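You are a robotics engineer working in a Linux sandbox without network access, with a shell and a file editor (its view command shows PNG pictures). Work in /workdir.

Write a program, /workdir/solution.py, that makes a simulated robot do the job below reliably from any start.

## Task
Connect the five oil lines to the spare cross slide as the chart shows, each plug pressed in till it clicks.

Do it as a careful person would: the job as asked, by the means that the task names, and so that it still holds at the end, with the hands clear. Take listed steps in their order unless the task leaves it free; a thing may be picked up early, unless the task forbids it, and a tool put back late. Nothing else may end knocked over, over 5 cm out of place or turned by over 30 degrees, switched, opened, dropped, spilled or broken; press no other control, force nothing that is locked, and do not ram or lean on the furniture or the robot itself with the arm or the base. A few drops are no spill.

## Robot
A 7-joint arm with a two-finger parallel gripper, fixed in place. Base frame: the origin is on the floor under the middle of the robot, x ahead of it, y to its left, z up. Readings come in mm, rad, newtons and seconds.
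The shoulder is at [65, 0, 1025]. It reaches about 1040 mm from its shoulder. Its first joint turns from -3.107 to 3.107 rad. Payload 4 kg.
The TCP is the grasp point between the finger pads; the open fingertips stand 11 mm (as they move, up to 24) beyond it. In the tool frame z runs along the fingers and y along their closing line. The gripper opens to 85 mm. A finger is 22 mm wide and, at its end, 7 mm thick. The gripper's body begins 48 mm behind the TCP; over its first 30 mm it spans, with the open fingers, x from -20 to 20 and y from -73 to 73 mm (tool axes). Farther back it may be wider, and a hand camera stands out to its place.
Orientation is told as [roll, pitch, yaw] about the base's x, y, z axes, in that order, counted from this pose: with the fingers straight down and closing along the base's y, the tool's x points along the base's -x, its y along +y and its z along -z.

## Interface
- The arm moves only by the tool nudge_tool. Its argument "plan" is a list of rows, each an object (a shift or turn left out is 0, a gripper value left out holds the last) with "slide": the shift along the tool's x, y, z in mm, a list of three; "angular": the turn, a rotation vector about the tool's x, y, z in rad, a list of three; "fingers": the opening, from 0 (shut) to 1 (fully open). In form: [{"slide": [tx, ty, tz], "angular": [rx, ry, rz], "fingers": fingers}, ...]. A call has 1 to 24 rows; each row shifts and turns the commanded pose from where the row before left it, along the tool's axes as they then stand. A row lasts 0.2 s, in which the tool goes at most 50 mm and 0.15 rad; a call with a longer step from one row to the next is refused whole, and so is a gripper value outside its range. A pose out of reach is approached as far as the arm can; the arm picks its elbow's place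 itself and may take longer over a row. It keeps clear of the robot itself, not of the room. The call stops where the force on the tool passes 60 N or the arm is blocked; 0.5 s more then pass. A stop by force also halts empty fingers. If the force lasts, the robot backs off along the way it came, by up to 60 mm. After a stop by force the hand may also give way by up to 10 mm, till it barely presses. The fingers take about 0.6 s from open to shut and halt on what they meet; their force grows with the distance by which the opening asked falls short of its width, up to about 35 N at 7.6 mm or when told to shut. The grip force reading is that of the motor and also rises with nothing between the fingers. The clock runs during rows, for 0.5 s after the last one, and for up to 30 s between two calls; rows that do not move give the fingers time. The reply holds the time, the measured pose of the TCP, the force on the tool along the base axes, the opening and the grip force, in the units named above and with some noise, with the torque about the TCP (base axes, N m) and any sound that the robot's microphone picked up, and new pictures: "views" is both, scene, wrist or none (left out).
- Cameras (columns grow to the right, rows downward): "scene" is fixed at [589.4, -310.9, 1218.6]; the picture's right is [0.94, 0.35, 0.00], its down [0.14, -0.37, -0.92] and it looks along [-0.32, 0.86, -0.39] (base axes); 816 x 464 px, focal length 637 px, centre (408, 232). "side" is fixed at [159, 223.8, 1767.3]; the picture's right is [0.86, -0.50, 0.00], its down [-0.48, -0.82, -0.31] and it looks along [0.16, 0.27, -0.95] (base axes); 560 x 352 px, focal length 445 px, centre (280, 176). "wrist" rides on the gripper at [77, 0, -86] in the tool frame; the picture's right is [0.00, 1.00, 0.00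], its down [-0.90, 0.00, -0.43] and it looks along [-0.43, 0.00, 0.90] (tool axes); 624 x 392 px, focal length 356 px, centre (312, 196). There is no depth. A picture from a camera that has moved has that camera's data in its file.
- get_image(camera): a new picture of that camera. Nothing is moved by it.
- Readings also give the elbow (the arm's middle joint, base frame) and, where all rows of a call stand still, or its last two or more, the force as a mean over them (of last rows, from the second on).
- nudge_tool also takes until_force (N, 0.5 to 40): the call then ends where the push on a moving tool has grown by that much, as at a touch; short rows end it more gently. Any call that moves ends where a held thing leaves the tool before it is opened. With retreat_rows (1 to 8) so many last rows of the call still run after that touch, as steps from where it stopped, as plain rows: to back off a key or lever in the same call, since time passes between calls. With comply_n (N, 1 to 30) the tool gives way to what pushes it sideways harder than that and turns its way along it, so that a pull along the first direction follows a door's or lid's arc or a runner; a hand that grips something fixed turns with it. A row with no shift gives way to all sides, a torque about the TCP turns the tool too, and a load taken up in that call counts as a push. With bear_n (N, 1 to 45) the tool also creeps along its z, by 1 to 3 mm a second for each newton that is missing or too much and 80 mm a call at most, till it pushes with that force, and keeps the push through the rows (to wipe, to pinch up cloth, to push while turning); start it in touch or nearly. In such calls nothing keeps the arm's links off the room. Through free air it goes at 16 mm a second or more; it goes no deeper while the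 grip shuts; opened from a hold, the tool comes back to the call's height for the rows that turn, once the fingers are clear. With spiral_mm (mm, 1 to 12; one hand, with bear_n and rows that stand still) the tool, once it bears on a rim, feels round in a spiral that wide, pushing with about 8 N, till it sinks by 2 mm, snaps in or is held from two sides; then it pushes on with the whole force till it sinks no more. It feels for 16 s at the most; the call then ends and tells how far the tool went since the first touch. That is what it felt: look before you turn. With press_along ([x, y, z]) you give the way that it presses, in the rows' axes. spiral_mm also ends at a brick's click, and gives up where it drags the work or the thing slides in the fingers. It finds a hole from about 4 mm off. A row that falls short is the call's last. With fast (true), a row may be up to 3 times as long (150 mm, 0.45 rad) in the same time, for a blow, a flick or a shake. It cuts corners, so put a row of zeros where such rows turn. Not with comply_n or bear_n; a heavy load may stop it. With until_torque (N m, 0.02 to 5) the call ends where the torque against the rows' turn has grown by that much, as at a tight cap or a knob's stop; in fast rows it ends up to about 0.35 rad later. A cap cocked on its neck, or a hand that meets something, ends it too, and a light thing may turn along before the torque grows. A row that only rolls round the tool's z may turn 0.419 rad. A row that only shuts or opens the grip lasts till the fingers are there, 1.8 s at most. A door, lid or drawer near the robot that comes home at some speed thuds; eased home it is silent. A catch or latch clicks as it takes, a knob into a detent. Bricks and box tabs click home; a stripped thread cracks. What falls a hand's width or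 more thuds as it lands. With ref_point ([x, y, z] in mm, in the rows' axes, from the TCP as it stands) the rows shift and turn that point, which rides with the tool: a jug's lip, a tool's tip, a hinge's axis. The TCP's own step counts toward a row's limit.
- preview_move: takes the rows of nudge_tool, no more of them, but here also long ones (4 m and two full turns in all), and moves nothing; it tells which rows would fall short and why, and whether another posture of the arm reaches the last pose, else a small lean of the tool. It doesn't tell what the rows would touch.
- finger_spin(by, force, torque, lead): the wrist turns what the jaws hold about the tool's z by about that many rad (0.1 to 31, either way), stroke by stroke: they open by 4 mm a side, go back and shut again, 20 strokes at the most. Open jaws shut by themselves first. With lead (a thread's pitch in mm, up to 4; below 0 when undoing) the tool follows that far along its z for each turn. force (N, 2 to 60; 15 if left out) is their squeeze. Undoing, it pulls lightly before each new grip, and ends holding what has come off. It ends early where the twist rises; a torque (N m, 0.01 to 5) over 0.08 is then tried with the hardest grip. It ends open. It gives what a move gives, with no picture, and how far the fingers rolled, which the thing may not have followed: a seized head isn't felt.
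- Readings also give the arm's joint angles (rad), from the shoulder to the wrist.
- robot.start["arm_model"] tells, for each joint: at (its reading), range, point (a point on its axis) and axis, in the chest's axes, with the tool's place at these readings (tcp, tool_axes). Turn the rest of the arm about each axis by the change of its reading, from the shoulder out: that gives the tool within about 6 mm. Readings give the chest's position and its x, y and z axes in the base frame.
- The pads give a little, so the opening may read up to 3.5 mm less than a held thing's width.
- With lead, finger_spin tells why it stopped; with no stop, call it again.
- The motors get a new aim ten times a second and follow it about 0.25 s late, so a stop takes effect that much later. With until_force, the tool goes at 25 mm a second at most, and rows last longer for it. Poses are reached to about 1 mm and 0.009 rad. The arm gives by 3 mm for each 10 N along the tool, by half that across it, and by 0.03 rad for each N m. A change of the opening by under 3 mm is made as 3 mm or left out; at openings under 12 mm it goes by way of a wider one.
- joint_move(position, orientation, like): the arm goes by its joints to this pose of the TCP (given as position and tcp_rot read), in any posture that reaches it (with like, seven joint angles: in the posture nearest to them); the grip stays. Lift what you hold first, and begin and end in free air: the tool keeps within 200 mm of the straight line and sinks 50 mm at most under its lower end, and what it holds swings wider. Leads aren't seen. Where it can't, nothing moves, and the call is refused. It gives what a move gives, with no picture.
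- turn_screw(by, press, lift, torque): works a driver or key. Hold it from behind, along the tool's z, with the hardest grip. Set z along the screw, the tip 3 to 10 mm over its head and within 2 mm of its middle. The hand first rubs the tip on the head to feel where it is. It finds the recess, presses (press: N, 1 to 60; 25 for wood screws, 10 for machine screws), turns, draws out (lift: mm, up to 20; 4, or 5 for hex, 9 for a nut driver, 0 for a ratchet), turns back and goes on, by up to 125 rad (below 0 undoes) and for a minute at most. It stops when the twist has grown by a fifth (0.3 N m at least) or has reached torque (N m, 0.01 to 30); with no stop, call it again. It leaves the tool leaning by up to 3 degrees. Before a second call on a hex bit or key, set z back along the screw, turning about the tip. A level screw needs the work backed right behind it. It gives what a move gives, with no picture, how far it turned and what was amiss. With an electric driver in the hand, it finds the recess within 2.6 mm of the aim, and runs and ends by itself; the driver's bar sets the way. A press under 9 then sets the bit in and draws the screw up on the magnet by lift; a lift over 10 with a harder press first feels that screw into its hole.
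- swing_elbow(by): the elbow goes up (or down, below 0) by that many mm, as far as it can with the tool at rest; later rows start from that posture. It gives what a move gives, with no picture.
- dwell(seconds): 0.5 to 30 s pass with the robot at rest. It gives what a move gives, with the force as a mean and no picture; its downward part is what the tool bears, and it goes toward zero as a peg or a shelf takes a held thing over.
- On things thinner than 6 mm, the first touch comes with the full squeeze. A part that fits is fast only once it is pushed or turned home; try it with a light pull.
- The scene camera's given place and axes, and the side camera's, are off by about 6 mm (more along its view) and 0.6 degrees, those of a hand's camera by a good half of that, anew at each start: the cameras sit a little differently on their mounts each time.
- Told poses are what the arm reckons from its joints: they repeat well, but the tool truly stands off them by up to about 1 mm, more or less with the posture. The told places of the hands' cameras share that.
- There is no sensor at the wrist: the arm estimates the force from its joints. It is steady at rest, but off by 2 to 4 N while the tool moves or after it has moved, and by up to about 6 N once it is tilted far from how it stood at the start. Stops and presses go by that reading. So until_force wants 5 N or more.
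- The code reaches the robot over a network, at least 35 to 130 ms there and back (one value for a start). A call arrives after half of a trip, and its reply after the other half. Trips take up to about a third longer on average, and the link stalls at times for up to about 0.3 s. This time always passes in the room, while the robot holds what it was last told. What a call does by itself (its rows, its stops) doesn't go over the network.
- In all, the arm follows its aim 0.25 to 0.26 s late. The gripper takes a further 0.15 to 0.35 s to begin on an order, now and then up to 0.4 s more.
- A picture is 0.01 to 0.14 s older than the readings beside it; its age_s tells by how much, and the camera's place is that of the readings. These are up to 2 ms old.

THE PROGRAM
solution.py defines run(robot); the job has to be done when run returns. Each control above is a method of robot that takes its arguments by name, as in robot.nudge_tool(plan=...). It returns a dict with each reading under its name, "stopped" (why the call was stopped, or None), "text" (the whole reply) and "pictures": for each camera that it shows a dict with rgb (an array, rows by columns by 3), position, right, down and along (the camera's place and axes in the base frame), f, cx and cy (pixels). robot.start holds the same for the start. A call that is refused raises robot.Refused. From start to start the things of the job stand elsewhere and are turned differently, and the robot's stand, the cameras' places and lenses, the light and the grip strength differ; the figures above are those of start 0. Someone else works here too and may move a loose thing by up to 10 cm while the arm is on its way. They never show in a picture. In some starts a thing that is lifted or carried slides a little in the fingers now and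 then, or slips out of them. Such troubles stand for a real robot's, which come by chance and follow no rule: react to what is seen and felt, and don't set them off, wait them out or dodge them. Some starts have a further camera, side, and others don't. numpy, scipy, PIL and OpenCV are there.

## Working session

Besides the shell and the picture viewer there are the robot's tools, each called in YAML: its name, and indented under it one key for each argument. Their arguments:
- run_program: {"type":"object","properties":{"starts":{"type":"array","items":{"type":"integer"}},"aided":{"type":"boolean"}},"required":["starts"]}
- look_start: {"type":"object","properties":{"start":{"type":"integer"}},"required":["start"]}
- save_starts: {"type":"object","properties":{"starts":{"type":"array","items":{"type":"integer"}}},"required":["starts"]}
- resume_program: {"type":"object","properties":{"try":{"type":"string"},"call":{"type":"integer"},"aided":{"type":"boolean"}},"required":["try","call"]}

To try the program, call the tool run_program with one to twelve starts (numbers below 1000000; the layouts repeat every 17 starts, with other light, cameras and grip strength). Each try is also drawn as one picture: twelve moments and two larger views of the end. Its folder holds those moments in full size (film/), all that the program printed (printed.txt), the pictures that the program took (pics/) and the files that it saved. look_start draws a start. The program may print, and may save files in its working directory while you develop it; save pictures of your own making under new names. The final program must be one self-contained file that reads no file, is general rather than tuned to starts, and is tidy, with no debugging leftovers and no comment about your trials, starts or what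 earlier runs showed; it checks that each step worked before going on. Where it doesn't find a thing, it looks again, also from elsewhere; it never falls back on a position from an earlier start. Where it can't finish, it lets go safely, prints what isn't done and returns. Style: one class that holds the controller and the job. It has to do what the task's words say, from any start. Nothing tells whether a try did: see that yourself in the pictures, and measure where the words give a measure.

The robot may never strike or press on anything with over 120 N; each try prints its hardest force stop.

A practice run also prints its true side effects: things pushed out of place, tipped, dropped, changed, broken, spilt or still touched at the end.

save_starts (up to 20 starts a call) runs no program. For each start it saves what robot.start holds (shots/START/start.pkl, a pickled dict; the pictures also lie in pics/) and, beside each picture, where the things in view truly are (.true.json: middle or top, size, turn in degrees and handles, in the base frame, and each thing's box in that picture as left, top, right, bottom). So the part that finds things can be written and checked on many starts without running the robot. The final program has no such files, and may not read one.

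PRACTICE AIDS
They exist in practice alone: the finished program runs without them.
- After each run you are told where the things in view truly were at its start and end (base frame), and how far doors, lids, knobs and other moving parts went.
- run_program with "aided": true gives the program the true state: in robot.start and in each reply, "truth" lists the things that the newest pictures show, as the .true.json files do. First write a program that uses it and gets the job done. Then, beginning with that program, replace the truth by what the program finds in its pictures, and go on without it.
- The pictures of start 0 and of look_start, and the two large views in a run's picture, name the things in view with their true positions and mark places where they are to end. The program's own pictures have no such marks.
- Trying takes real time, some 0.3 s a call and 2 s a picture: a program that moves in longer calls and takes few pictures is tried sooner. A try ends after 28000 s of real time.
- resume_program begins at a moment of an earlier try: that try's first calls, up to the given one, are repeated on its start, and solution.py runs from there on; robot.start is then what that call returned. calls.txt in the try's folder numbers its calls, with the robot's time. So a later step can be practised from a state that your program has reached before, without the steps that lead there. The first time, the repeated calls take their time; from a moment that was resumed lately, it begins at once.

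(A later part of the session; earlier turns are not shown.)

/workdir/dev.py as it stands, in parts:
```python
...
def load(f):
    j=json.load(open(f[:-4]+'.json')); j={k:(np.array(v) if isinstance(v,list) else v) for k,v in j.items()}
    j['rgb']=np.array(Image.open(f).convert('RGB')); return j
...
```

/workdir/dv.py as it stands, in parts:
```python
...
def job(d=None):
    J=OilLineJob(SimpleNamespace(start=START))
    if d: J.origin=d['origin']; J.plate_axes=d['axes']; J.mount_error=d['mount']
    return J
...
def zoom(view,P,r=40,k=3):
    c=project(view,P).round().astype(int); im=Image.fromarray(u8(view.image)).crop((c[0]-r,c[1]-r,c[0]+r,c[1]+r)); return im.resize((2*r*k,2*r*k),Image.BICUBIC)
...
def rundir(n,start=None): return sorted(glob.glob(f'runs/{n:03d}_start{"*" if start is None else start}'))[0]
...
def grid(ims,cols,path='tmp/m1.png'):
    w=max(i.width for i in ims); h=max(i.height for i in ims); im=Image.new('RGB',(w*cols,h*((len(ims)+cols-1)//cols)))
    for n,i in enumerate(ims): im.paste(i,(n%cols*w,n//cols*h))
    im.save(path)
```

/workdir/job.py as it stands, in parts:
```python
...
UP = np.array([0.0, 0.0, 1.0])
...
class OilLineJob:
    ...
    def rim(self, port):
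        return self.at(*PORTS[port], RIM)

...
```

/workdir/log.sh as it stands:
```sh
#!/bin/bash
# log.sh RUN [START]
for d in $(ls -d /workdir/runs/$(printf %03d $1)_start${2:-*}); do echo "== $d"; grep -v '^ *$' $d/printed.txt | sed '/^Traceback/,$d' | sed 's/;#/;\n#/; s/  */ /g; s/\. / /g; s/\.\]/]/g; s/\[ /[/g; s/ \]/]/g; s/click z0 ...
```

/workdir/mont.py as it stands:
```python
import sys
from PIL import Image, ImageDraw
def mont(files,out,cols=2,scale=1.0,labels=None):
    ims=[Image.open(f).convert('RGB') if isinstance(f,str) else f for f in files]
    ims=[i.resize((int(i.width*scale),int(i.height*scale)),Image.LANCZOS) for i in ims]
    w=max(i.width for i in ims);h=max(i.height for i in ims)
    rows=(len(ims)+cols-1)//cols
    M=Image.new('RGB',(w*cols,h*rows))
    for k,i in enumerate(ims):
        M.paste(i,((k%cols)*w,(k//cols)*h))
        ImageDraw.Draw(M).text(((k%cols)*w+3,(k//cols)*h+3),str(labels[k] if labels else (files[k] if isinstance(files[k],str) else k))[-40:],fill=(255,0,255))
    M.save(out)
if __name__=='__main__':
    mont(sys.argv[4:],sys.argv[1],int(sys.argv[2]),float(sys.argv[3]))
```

```bash
cd /workdir && W=200 ./log.sh 30 80 | grep -v '^ swing' | tail -42; W=200 ./log.sh 30 70 | grep -v '^ swing' | grep -A7 'white->5'; W=200 ./log.sh 30 70 | grep -A6 -B2 'white->C'| cut -c1-220
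```

```text
 384 saw [261 123 9] h12 d9 s0.94 true [265 123 8] [73 0 60]
 392 pick ok #0 cost 3.4 risk 0.3 tilt 45/1 head -165 trail -48 spin 183 top 244 open 18.4
 tilt 0 rim 1.0 taps 7.7 at [0.7 -0.5] press 3.1 [-1 -1 19] click z-1; eased -0.1 z0; left z0
# 443 t=696 blue->2
 451 saw [-162 101 8] h108 d-0 s0.83 [-198 87 8] h113 d-0 s0.83 true [-198 89 7] [-161 103 7]
 459 pick ok #0 cost 6.3 risk 0.7 tilt 65/1 head -120 trail 165 spin 127 top 314 open 18.4
 tilt 1 rim 0.3 taps 1.6 7.3 at [-0.4 -1.2] press 3.9 [-1 -1 16] click z0; eased -0.2 z0; left z0
# 514 t=801 red->B
 522 saw [337 20 8] h104 d0 s0.87 [375 29 8] h102 d0 s0.87 true [338 22 7] [377 31 7]
 530 pick ok #0 cost 7.3 risk 1.7 tilt 35/1 head -105 trail 165 spin 153 top 373 open 18.4
 tilt 1 rim -0.1 taps 6.3 at [-0.1 -1.5] press 4.2 [-1 -3 8] click z0; eased -0.1 z0; left z0
# 577 t=908 blue->A
 583 saw [-199 84 10] h175 d15 s0.86 true [-36 -0 60] [-199 83 10]
 591 pick ok #0 cost 3.8 risk 0.1 tilt 65/1 head -150 trail -54 spin 35 top 141 open 18.4
 tilt 0 rim -1.0 taps 7.1 at [0.8 -0.6] press 4.2 [-0 -0 10] click z0; eased 0.0 z0; left z0
# 637 t=1002 red->1
 643 saw [-118 176 9] h172 d7 s0.83 true [-119 176 8] [-51 130 60]
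 NO PLAN
# 651 t=1031 red->1
 659 saw [-118 176 8] h175 d-0 s0.87 true [-119 176 8] [-51 130 60]
 NO PLAN
# 667 t=1070 red->1
 675 saw [-118 176 8] h175 d0 s0.85 true [-119 176 8] [-51 130 60]
 NO PLAN
# 683 t=1113 red->1
 691 saw [-118 176 8] h175 d-0 s0.86 true [-119 176 8] [-51 130 60]
 NO PLAN
# 699 t=1152 red->1
 707 saw [-118 176 8] h175 d-0 s0.87 true [-119 176 8] [-51 130 60]
 NO PLAN
# 715 t=1200 red->1
 723 saw [-118 176 8] h175 d0 s0.86 true [-119 176 8] [-51 130 60]
 NO PLAN
# 731 t=1241 red->1
 739 saw [-118 176 8] h175 d0 s0.86 true [-119 176 8] [-51 130 60]
 NO PLAN
# 747 t=1279 red->1
 755 saw [-118 176 8] h174 d0 s0.86 true [-119 176 8] [-51 130 60]
 NO PLAN
ERR the red plug would not go into port 1 
TRUE {'1': None, 'B': -1, '2': -1, 'A': -1, '3': -1, 'E': -1, '4': -1, 'D': -1, '5': -1, 'C': -1}
SEATED 2345ABCDE 1329.5 161
# 331 t=446 white->5
 337 saw [-337 52 8] h71 d-0 s0.90 [-300 38 8] h70 d0 s0.89 true [-335 55 8] [-298 41 8]
 345 pick ok #0 cost 3.8 risk 0.7 tilt 45/1 head -75 trail 15 spin -145 top 346 open 18.4
 tilt 1 rim 0.5 taps 2.0 7.4 at [-0.7 0.3] press 3.7 [-1 -0 18] click z0; eased 0.0 z0; left z0
# 398 t=547 white->C
 406 saw [284 105 8] h14 d0 s0.89 true [288 106 8] [73 -0 61]
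 414 pick ok #0 cost 1.7 risk 0.4 tilt 55/1 head -180 trail -48 spin 166 top 243 open 18.4
 tilt 3 rim 1.8 taps 6.7 at [-0.5 -0.6] press -0.1 [-1 -1 28] z2; eased 0.1 z2; press 7.7 [-2 0 27] click z2; eased 0.3 z2; left z3
 swing [-0.3 0.9 -0.8 2.1 0.7 -0.1 -2.9]
 tilt 1 rim 0.5 taps 2.0 7.4 at [-0.7 0.3] press 3.7 [-1 -0 18] click z0; eased 0.0 z0; left z0
# 398 t=547 white->C
 406 saw [284 105 8] h14 d0 s0.89 true [288 106 8] [73 -0 61]
 414 pick ok #0 cost 1.7 risk 0.4 tilt 55/1 head -180 trail -48 spin 166 top 243 open 18.4
 tilt 3 rim 1.8 taps 6.7 at [-0.5 -0.6] press -0.1 [-1 -1 28] z2; eased 0.1 z2; press 7.7 [-2 0 27] click z2; eased 0.3 z2; left z3
# 490 t=677 blue->2
 496 saw [-207 89 8] h73 d-0 s0.87 [-170 77 8] h71 d0 s0.86 true [-207 92 8] [-169 80 8]
 504 pick ok #0 cost 3.6 risk 0.7 tilt 45/1 head -120 trail 165 spin 167 top 300 open 18.4
```

```bash
cd /workdir && cat > t38.py <<'E'
import re,glob,sys,numpy as np
PORTS = {'1': (-72, 0), '2': (-36, 0), '3': (0, 0), '4': (36, 0), '5': (72, 0),'A': (-95, 80), 'B': (-52, 130), 'C': (0, 80), 'D': (52, 130), 'E': (95, 80)}
w=lambda a:(a+180)%360-180
rows=[]
for r in sys.argv[1:]:
  for d in sorted(glob.glob(f'runs/{int(r):03d}_*')):
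    blocks=re.split(r'# \d+ t=\d+ ',open(d+'/printed.txt').read())[1:]; last={}; done=set()
    for b in blocks:
        c,p=re.match(r'(\w+)->(\w)',b).groups(); m=re.search(r'tilt (\d+)/(-?1) head (-?\d+) trail (-?\d+) spin (-?\d+)',b)
        s=re.search(r'saw \[ *(-?\d+)\.? +(-?\d+)\.? +(-?\d+)\.? *\] h(-?\d+)',b)
        if c in last and last[c][0]!=p and c not in done:
            done.add(c); p0,(ti,fl,h,t,sp)=last[c]
            if s:
                x=np.array([int(s[1]),int(s[2])])-PORTS[p0]; rows.append((p0,sp,f'{d[5:].replace("_start",":")} t{ti}/{fl} head {h} trail {t} spin {sp} r {np.hypot(*x):.0f} dir {w(np.degrees(np.arctan2(x[1],x[0]))-t):.0f} h {w(int(s[4])-t)}'))
            else: rows.append((p0,sp,f'{d[5:]} head {h} trail {t} spin {sp} unseen'))
        if m and 'ASIDE' not in b and c not in done: last[c]=p,tuple(map(int,m.groups()))
for r in sorted(rows):
    if r[0] in 'AB12': print(r[0],r[2])
for p in 'ED5': print(p,[(r[1],int(r[2].split(' r ')[1].split()[0])) for r in sorted(rows) if r[0]==p and ' r ' in r[2]])
E
python t38.py 27 28 30; cat t33.py
```

```text
2 030:77 t35/1 head 135 trail 165 spin -26 r 125 dir 11 h -30
2 030:81 t35/1 head 150 trail 165 spin 49 r 123 dir -4 h 4
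2 030:79 t55/1 head 165 trail 165 spin 75 r 142 dir -14 h -6
2 030:84 t45/1 head 150 trail 165 spin 82 r 124 dir 23 h -27
2 030:80 t65/1 head -120 trail 165 spin 127 r 183 dir -12 h 10
2 030:75 t65/1 head -135 trail 165 spin 145 r 156 dir -20 h 32
2 030:70 t45/1 head -120 trail 165 spin 167 r 179 dir -20 h 10
A 028:61 t45/-1 head -105 trail 165 spin -197 r 170 dir -4 h 19
A 028:52 t35/1 head -105 trail 165 spin -191 r 223 dir -5 h -20
A 027:37 t45/-1 head -90 trail -180 spin -188 r 224 dir -21 h -19
A 027:38 t65/-1 head -60 trail 180 spin -168 r 233 dir -3 h -16
A 028:66 t45/-1 head -45 trail 180 spin -101 r 219 dir -15 h -23
A 027:42 t55/1 head -105 trail 180 spin 107 r 136 dir -37 h 7
A 028:56 t65/1 head -120 trail 165 spin 149 r 147 dir -38 h 6
A 027:34 t35/1 head -75 trail -180 spin 205 r 116 dir -11 h 19
A 027:40 t45/1 head -90 trail 165 spin 211 r 118 dir -12 h 23
B 028:56 t45/-1 head 30 trail 165 spin -27 r 178 dir 16 h -17
B 030:70 t45/1 head -120 trail -165 spin 117 r 176 dir -27 h -26
B 027:38 t55/1 head -120 trail 180 spin 120 r 113 dir -41 h -1
B 030:79 t45/1 head -120 trail 180 spin 128 r 188 dir -30 h -22
B 030:80 t35/1 head -105 trail 165 spin 153 r 80 dir -20 h 7
B 030:81 t65/-1 head -135 trail 150 spin 153 r 141 dir -26 h 12
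B 027:40 t45/1 head -105 trail 150 spin 156 r 89 dir -12 h 16
B 027:37 t45/-1 head -105 trail -165 spin 159 r 188 dir -27 h -21
B 030:82 t35/1 head -105 trail -165 spin 166 r 120 dir -25 h 12
B 030:84 t45/-1 head -120 trail 180 spin 167 r 120 dir -18 h 5
B 028:61 t55/1 head -120 trail 150 spin 174 r 148 dir -36 h 2
B 030:77 t45/-1 head -105 trail 165 spin 188 r 114 dir -7 h 6
B 028:52 t45/-1 head -105 trail 150 spin 189 r 74 dir -12 h 12
B 028:66 t45/-1 head -105 trail 165 spin 190 r 132 dir -13 h 4
B 030:75 t35/1 head -90 trail -165 spin 196 r 138 dir -21 h 11
E [(-190, 148), (-155, 91), (-138, 157), (-130, 130), (-114, 158), (-107, 127), (36, 82), (41, 82), (50, 173), (60, 191), (64, 176), (74, 95), (75, 104), (80, 241), (81, 104), (86, 221), (97, 222), (98, 201)]
D [(38, 240), (51, 210), (55, 200), (58, 172), (62, 192), (68, 235), (71, 208), (74, 242), (75, 229), (81, 235), (81, 239), (93, 183), (111, 252), (113, 252), (116, 240), (117, 231), (122, 216)]
5 [(-199, 154), (-168, 225), (-163, 239), (-158, 229), (-158, 220), (-154, 204), (-154, 106), (-154, 234), (-149, 213), (-145, 237), (-131, 225), (-130, 233), (-125, 238), (-118, 182), (-107, 126), (-62, 232), (190, 241)]
from dv import *
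def states():
    seen=set()
    for d in sorted(glob.glob('runs/0[2-9]*_start*'))[::-1]:
        n=int(d.split('start')[1])%17; fs=glob.glob(d+'/state_*.pkl')
        if fs and n not in seen:
            s=pickle.load(open(fs[0],'rb'))
            if s.get('chart_stand') is None: continue
            seen.add(n); J=job(); vars(J).update(s); yield n,J
if __name__=='__main__':
  for n,J in states():
    print(n,'r',np.hypot(*(J.origin-J.shoulder)[:2]).round(),'chart',J.chart_stand.round())
    for seated,port in (('','B'),('A','B'),('A2','B'),('A21','B'),('','2'),('2','A'),('2A','1')):
        J.seated=set('E3D45C'+seated); row=[]
        for flip in (1,-1):
            for tilt in (35,45,55,65):
                e=J.entry_options(make_grasp(np.radians(tilt),flip),port); r,h=min(e) if e else (99,0); row.append(f'{r:.1f}@{dd(h)}' if e else '-')
        if port=='B' or n==10: print(f'  {seated:3}>{port}',*[f'{r:9}' for r in row])
```

```bash
cd /workdir && cat t30.py; ls runs/030_start70/ | tr '\n' ' '; grep -h 'near socket\|CLEAR\|PINCH\|NOT IN\|missed\|FAILED\| ! \|NO PLAN' runs/030_start{70,75,77,79,81,84}/printed.txt | grep -v 'swing_elbow' | sed 's/  */ /g' | cut -c1-170
```

```text
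from dv import *
def socks(run,start):
    for f in sorted(glob.glob(f'{rundir(run,start)}/sock_*.pkl'),key=lambda f:int(f.split('_')[-1][:-4])):
        d=pickle.load(open(f,'rb')); J=job(); vars(J).update(d['state']); d['n']=int(f.split('_')[-1][:-4])
        d['views']=[SimpleNamespace(**{**v,'image':v['image'].astype(np.float32)/200}) for v in d['views']]; yield J,d
if __name__=='__main__':
    run,start=int(sys.argv[1]),int(sys.argv[2]); ims=[]; done=set()
    for J,d in socks(run,start):
        if d['port'] in sys.argv[3] and d['port'] not in done:
            done.add(d['port']); print(d['n'],d['port'])
            ims+=[zoom(v,J.rim(d['port']),100,2) for v in d['views']]
    grid(ims,3)
calls.txt film film.png final.pkl pics printed.txt scene_171.pkl scene_24.pkl scene_281.pkl scene_337.pkl scene_406.pkl scene_496.pkl scene_568.pkl scene_641.pkl scene_711.pkl scene_86.pkl sock_165.pkl sock_273.pkl sock_331.pkl sock_398.pkl sock_490.pkl sock_560.pkl sock_635.pkl sock_701.pkl solution.py state_155.pkl state_165.pkl state_18.pkl state_264.pkl state_273.pkl state_325.pkl state_331.pkl state_392.pkl state_398.pkl state_481.pkl state_490.pkl state_549.pkl state_560.pkl state_629.pkl state_635.pkl state_692.pkl state_701.pkl state_80.pkl  line near socket blue 36 [ 2.7 -14.4 1.3]
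 ! 11 nudge_tool stopped in row 7: the arm was blocked (arm near the robot's body); the [293.2, 403.4, 904.4] [2.9, -1.2, 2.2] 
 ! 12 nudge_tool stopped in row 3: the arm was blocked (arm near the robot's body); the [293.5, 403.7, 957.1] [2.1, 0.0, 0.6] 
 ! 13 joint_move the arm was blocked (arm near the robot's body); the commanded pose is [294.0, 406.5, 973.3] [1.8, -1.4, 1.4] 
 ! 14 nudge_tool stopped in row 2: the arm was blocked (arm near the robot's body); the [293.9, 406.6, 973.4] [3.7, -2.0, 1.4] 
 ! REFUSED 171 joint_move it found no way there; nothing moved
 ! REFUSED 172 joint_move it found no way there; nothing moved
 ! REFUSED 172 joint_move it found no way there; nothing moved
 ! REFUSED 173 joint_move it found no way there; nothing moved
 ! REFUSED 173 joint_move it found no way there; nothing moved
 ! REFUSED 174 joint_move it found no way there; nothing moved
 ! 325 nudge_tool thud stopped in row 7: the held thing left the tool; the commanded pose is [183.4, 582.7, 883.3] [2.8, 0.9, 0.3] 
 line near socket blue 49 [ 3.4 -13. 14.6]
 ! 536 nudge_tool stopped in row 5: the arm was blocked (arm near the robot's body); the [186.6, 601.5, 1114.1] [0.5, 0.6, -1.0] 
 line near socket blue 50 [ 3.8 -13.2 14. ]
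 ! 569 nudge_tool stopped in row 15: the arm was blocked (arm near the robot's body); th [307.1, 342.1, 1098.0] [2.1, -0.6, 0.6] 
 ! 570 nudge_tool stopped in row 19: the arm was blocked (arm near the robot's body); th [518.1, 270.5, 1110.5] [2.5, -1.1, 0.3] 
 line near socket blue 40 [ 3.2 -13.3 15.1]
 NO PLAN
 ! 864 nudge_tool stopped in row 9: the force on the tool changed by as much as was aske [325.1, 563.3, 780.9] [1.2, -2.2, 4.8] 
 867 pick FAILED #0 cost 13.2 risk 4.4 ASIDE PINCH 38.0 [-155. 159. 14.]>[-236. 81. 9.] tilt 65/1 head 0 trail -165 spin 21 top 95 open 26.5
 ! 881 nudge_tool stopped in row 3: the arm was blocked (arm near the robot's body); the [241.6, 526.0, 965.1] [2.5, -0.7, 0.6] 
 ! 882 nudge_tool stopped in row 3: the arm was blocked (arm near the robot's body); the [241.7, 526.0, 986.3] [1.8, -0.4, 0.6] 
 NO PLAN
 906 pick ok #0 cost 13.6 risk 3.9 ASIDE PINCH 38.0 [-154. 159. 14.]>[-236. 81. 9.] tilt 65/-1 head 0 trail -165 spin 22 top 98 open 2.7
 ! REFUSED 282 joint_move it found no way there; nothing moved
 ! 412 nudge_tool stopped in row 8: the force on the tool changed by as much as was aske [274.0, 498.9, 777.8] [-0.5, -1.4, -1.2] 
 missed [-7.4 -7.8 11.8] 33.6
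 414 pick FAILED #0 cost 10.9 risk 5.2 tilt 45/1 head 150 trail 165 spin 60 top 354 open 33.6
 ! 436 nudge_tool stopped in row 9: the force on the tool changed by as much as was aske [282.7, 510.9, 780.1] [0.7, 0.7, 2.1] 
 missed [-2.5 -2.9 12.2] 33.2
 438 pick FAILED #0 cost 9.9 risk 5.2 ASIDE tilt 75/1 head 0 trail 173 spin 80 top 54 open 33.2
 460 pick ok #0 cost 6.6 risk 0.6 ASIDE PINCH 54.0 [-191. 30. 3.]>[-330. 100. 9.] tilt 65/1 head 0 trail 153 spin 63 top 113 open 2.8
 ! 598 nudge_tool SHORT [341.4, 404.7, 885.0] [-0.7, -0.1, -2.1] [ 2. 0.7 1. 2.3 -2.9 0.2 2.2]
 619 pick ok #0 cost 6.5 risk 0.2 ASIDE PINCH 70.0 [-119. -43. 28.]>[-220. 49. 9.] tilt 65/1 head 0 trail 165 spin 41 top 141 open 2.8
 ! REFUSED 636 joint_move it found no way there; nothing moved
 ! REFUSED 637 joint_move it found no way there; nothing moved
 ! 524 nudge_tool SHORT [368.1, 377.9, 968.9] [-1.1, -2.2, -0.6] [ 1.7 0.3 1. 2.3 -1.7 0.3 1.7]
 602 pick ok #0 cost 7.0 risk 0.0 ASIDE PINCH 70.0 [-154. 192. 29.]>[-242. 130. 9.] tilt 65/1 head 0 trail 180 spin 34 top 147 open 2.7
 ! REFUSED 156 joint_move it found no way there; nothing moved
 ! REFUSED 158 joint_move it found no way there; nothing moved
 381 pick ok #0 cost 6.3 risk 0.0 ASIDE PINCH 38.0 [218. 54. 14.]>[237. 95. 9.] tilt 85/1 head 0 trail 30 spin 32 top 92 open 3.1
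 661 pick ok #0 cost 5.9 risk 0.2 ASIDE PINCH 38.0 [-94. 236. 9.]>[-217. 225. 9.] tilt 65/1 head 0 trail 150 spin -14 top 98 open 2.8
 ! 33 nudge_tool stopped in row 4: the held thing left the tool; the commanded pose is [575.7, 211.7, 835.1] [-0.8, 0.8, 0.0] 
 ! 317 nudge_tool stopped in row 9: the force on the tool changed by as much as was aske [268.8, 584.4, 780.7] [-0.7, 0.7, 1.9] 
 missed [-8.9 0.2 13.7] 32.8
 319 pick FAILED #0 cost 8.9 risk 5.2 tilt 45/1 head -60 trail 30 spin -122 top 352 open 32.8
 ! 338 nudge_tool stopped in row 10: the force on the tool changed by as much as was ask [263.2, 601.8, 780.6] [-0.1, -0.6, 1.5] 
 missed [-6.7 -3.2 13.7] 33.5
 340 pick FAILED #0 cost 9.0 risk 5.3 tilt 45/1 head -60 trail 30 spin -147 top 355 open 33.5
 ! 362 nudge_tool stopped in row 9: the force on the tool changed by as much as was aske [263.3, 601.3, 779.3] [0.0, 1.8, 0.2] 
 missed [-6.1 -3.6 12.6] 32.8
 364 pick FAILED #0 cost 9.3 risk 5.5 tilt 45/1 head -60 trail 30 spin -146 top 354 open 32.8
 ! 386 nudge_tool stopped in row 9: the force on the tool changed by as much as was aske [283.8, 593.9, 782.0] [-0.7, 0.9, 3.9] 
 missed [-5.2 2.5 12.8] 32.8
 388 pick FAILED #0 cost 9.7 risk 5.6 tilt 65/1 head -45 trail 30 spin -107 top 371 open 32.8
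 ! 473 nudge_tool stopped in row 5: the held thing left the tool; the commanded pose is [551.0, 202.2, 827.1] [-0.2, 3.0, 1.5] 
 ! 505 nudge_tool stopped in row 9: the force on the tool changed by as much as was aske [510.0, 212.1, 865.3] [1.8, 2.4, -0.7] 
 738 pick ok #0 cost 6.6 risk 0.4 ASIDE PINCH 38.0 [-131. -40. 14.]>[-220. 49. 9.] tilt 85/1 head 0 trail 165 spin 19 top 105 open 2.9
 761 pick ok #0 cost 7.5 risk 0.8 ASIDE PINCH 86.0 [-108. -46. 20.]>[-220. 49. 9.] tilt 65/1 head 0 trail 165 spin 78 top 157 open 2.3
```

```bash
cd /workdir && python t30.py 30 70 C
```

```text
398 C
```

View /workdir/tmp/m1.png

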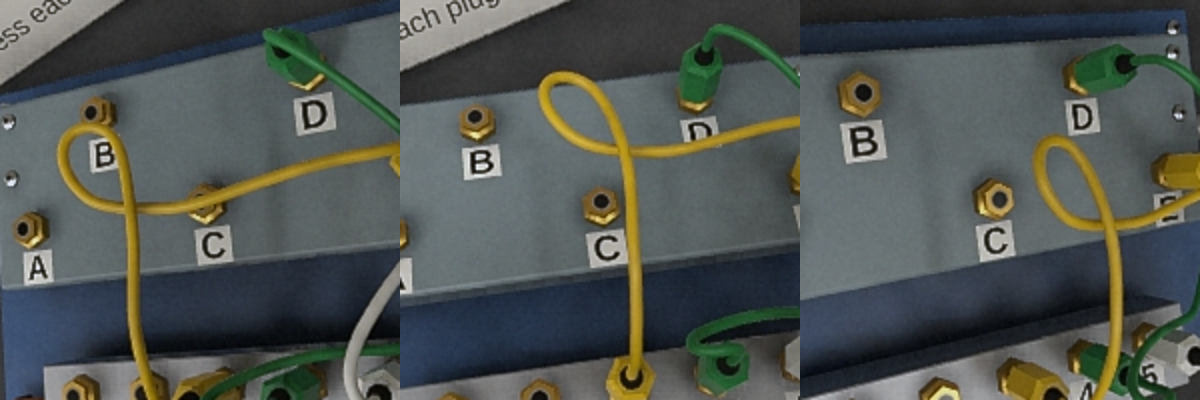

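```bash
cd /workdir && cat > t39.py <<'E'
from dv import *
def final(run,start):
    d=pickle.load(open(f'{rundir(run,start)}/final.pkl','rb')); J=job(); vars(J).update(d['state'])
    return J,[SimpleNamespace(**{**v,'image':v['image'].astype(np.float32)/200}) for v in d['views']],d
if __name__=='__main__':
    run,start,port=int(sys.argv[1]),int(sys.argv[2]),sys.argv[3]
    J,V,d=final(run,start); ims=[zoom(v,J.rim(port)+10*UP,66,3) for v in V]
    for n in sys.argv[4:]:
        for f in glob.glob(f'{rundir(run,start)}/pics/{n}*.png'): ims.append(Image.open(f).convert('RGB').resize((396,249)))
    grid(ims,3)
E
ls runs/030_start70/pics | grep png | awk -F_ '$1>430 && $1<560' | tr '\n' ' '; grep -n 'get_image' runs/030_start70/calls.txt | awk '$2>560 && $2<680' | tr '\n' ';'
```

```text
461_scene.png 463_scene.png 466_scene.png 469_wrist.png 472_wrist.png 475_wrist.png 479_wrist.png 482_wrist.png 485_wrist.png 492_wrist.png 500_wrist.png 537_scene.png 539_scene.png 558_scene.png 445:445 560.9 s get_image;451:451 583.4 s get_image;458:458 612.9 s get_image;495:495 641.0 s get_image;497:497 642.2 s get_image;516:516 658.2 s get_image;518:518 659.4 s get_image;521:521 663.2 s get_image;526:526 672.8 s get_image;529:529 674.9 s get_image;532:532 677.0 s get_image;535:535 679.8 s get_image;
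```

```bash
cd /workdir && python t39.py 30 70 C 500 492
```

```text
(no output)
```

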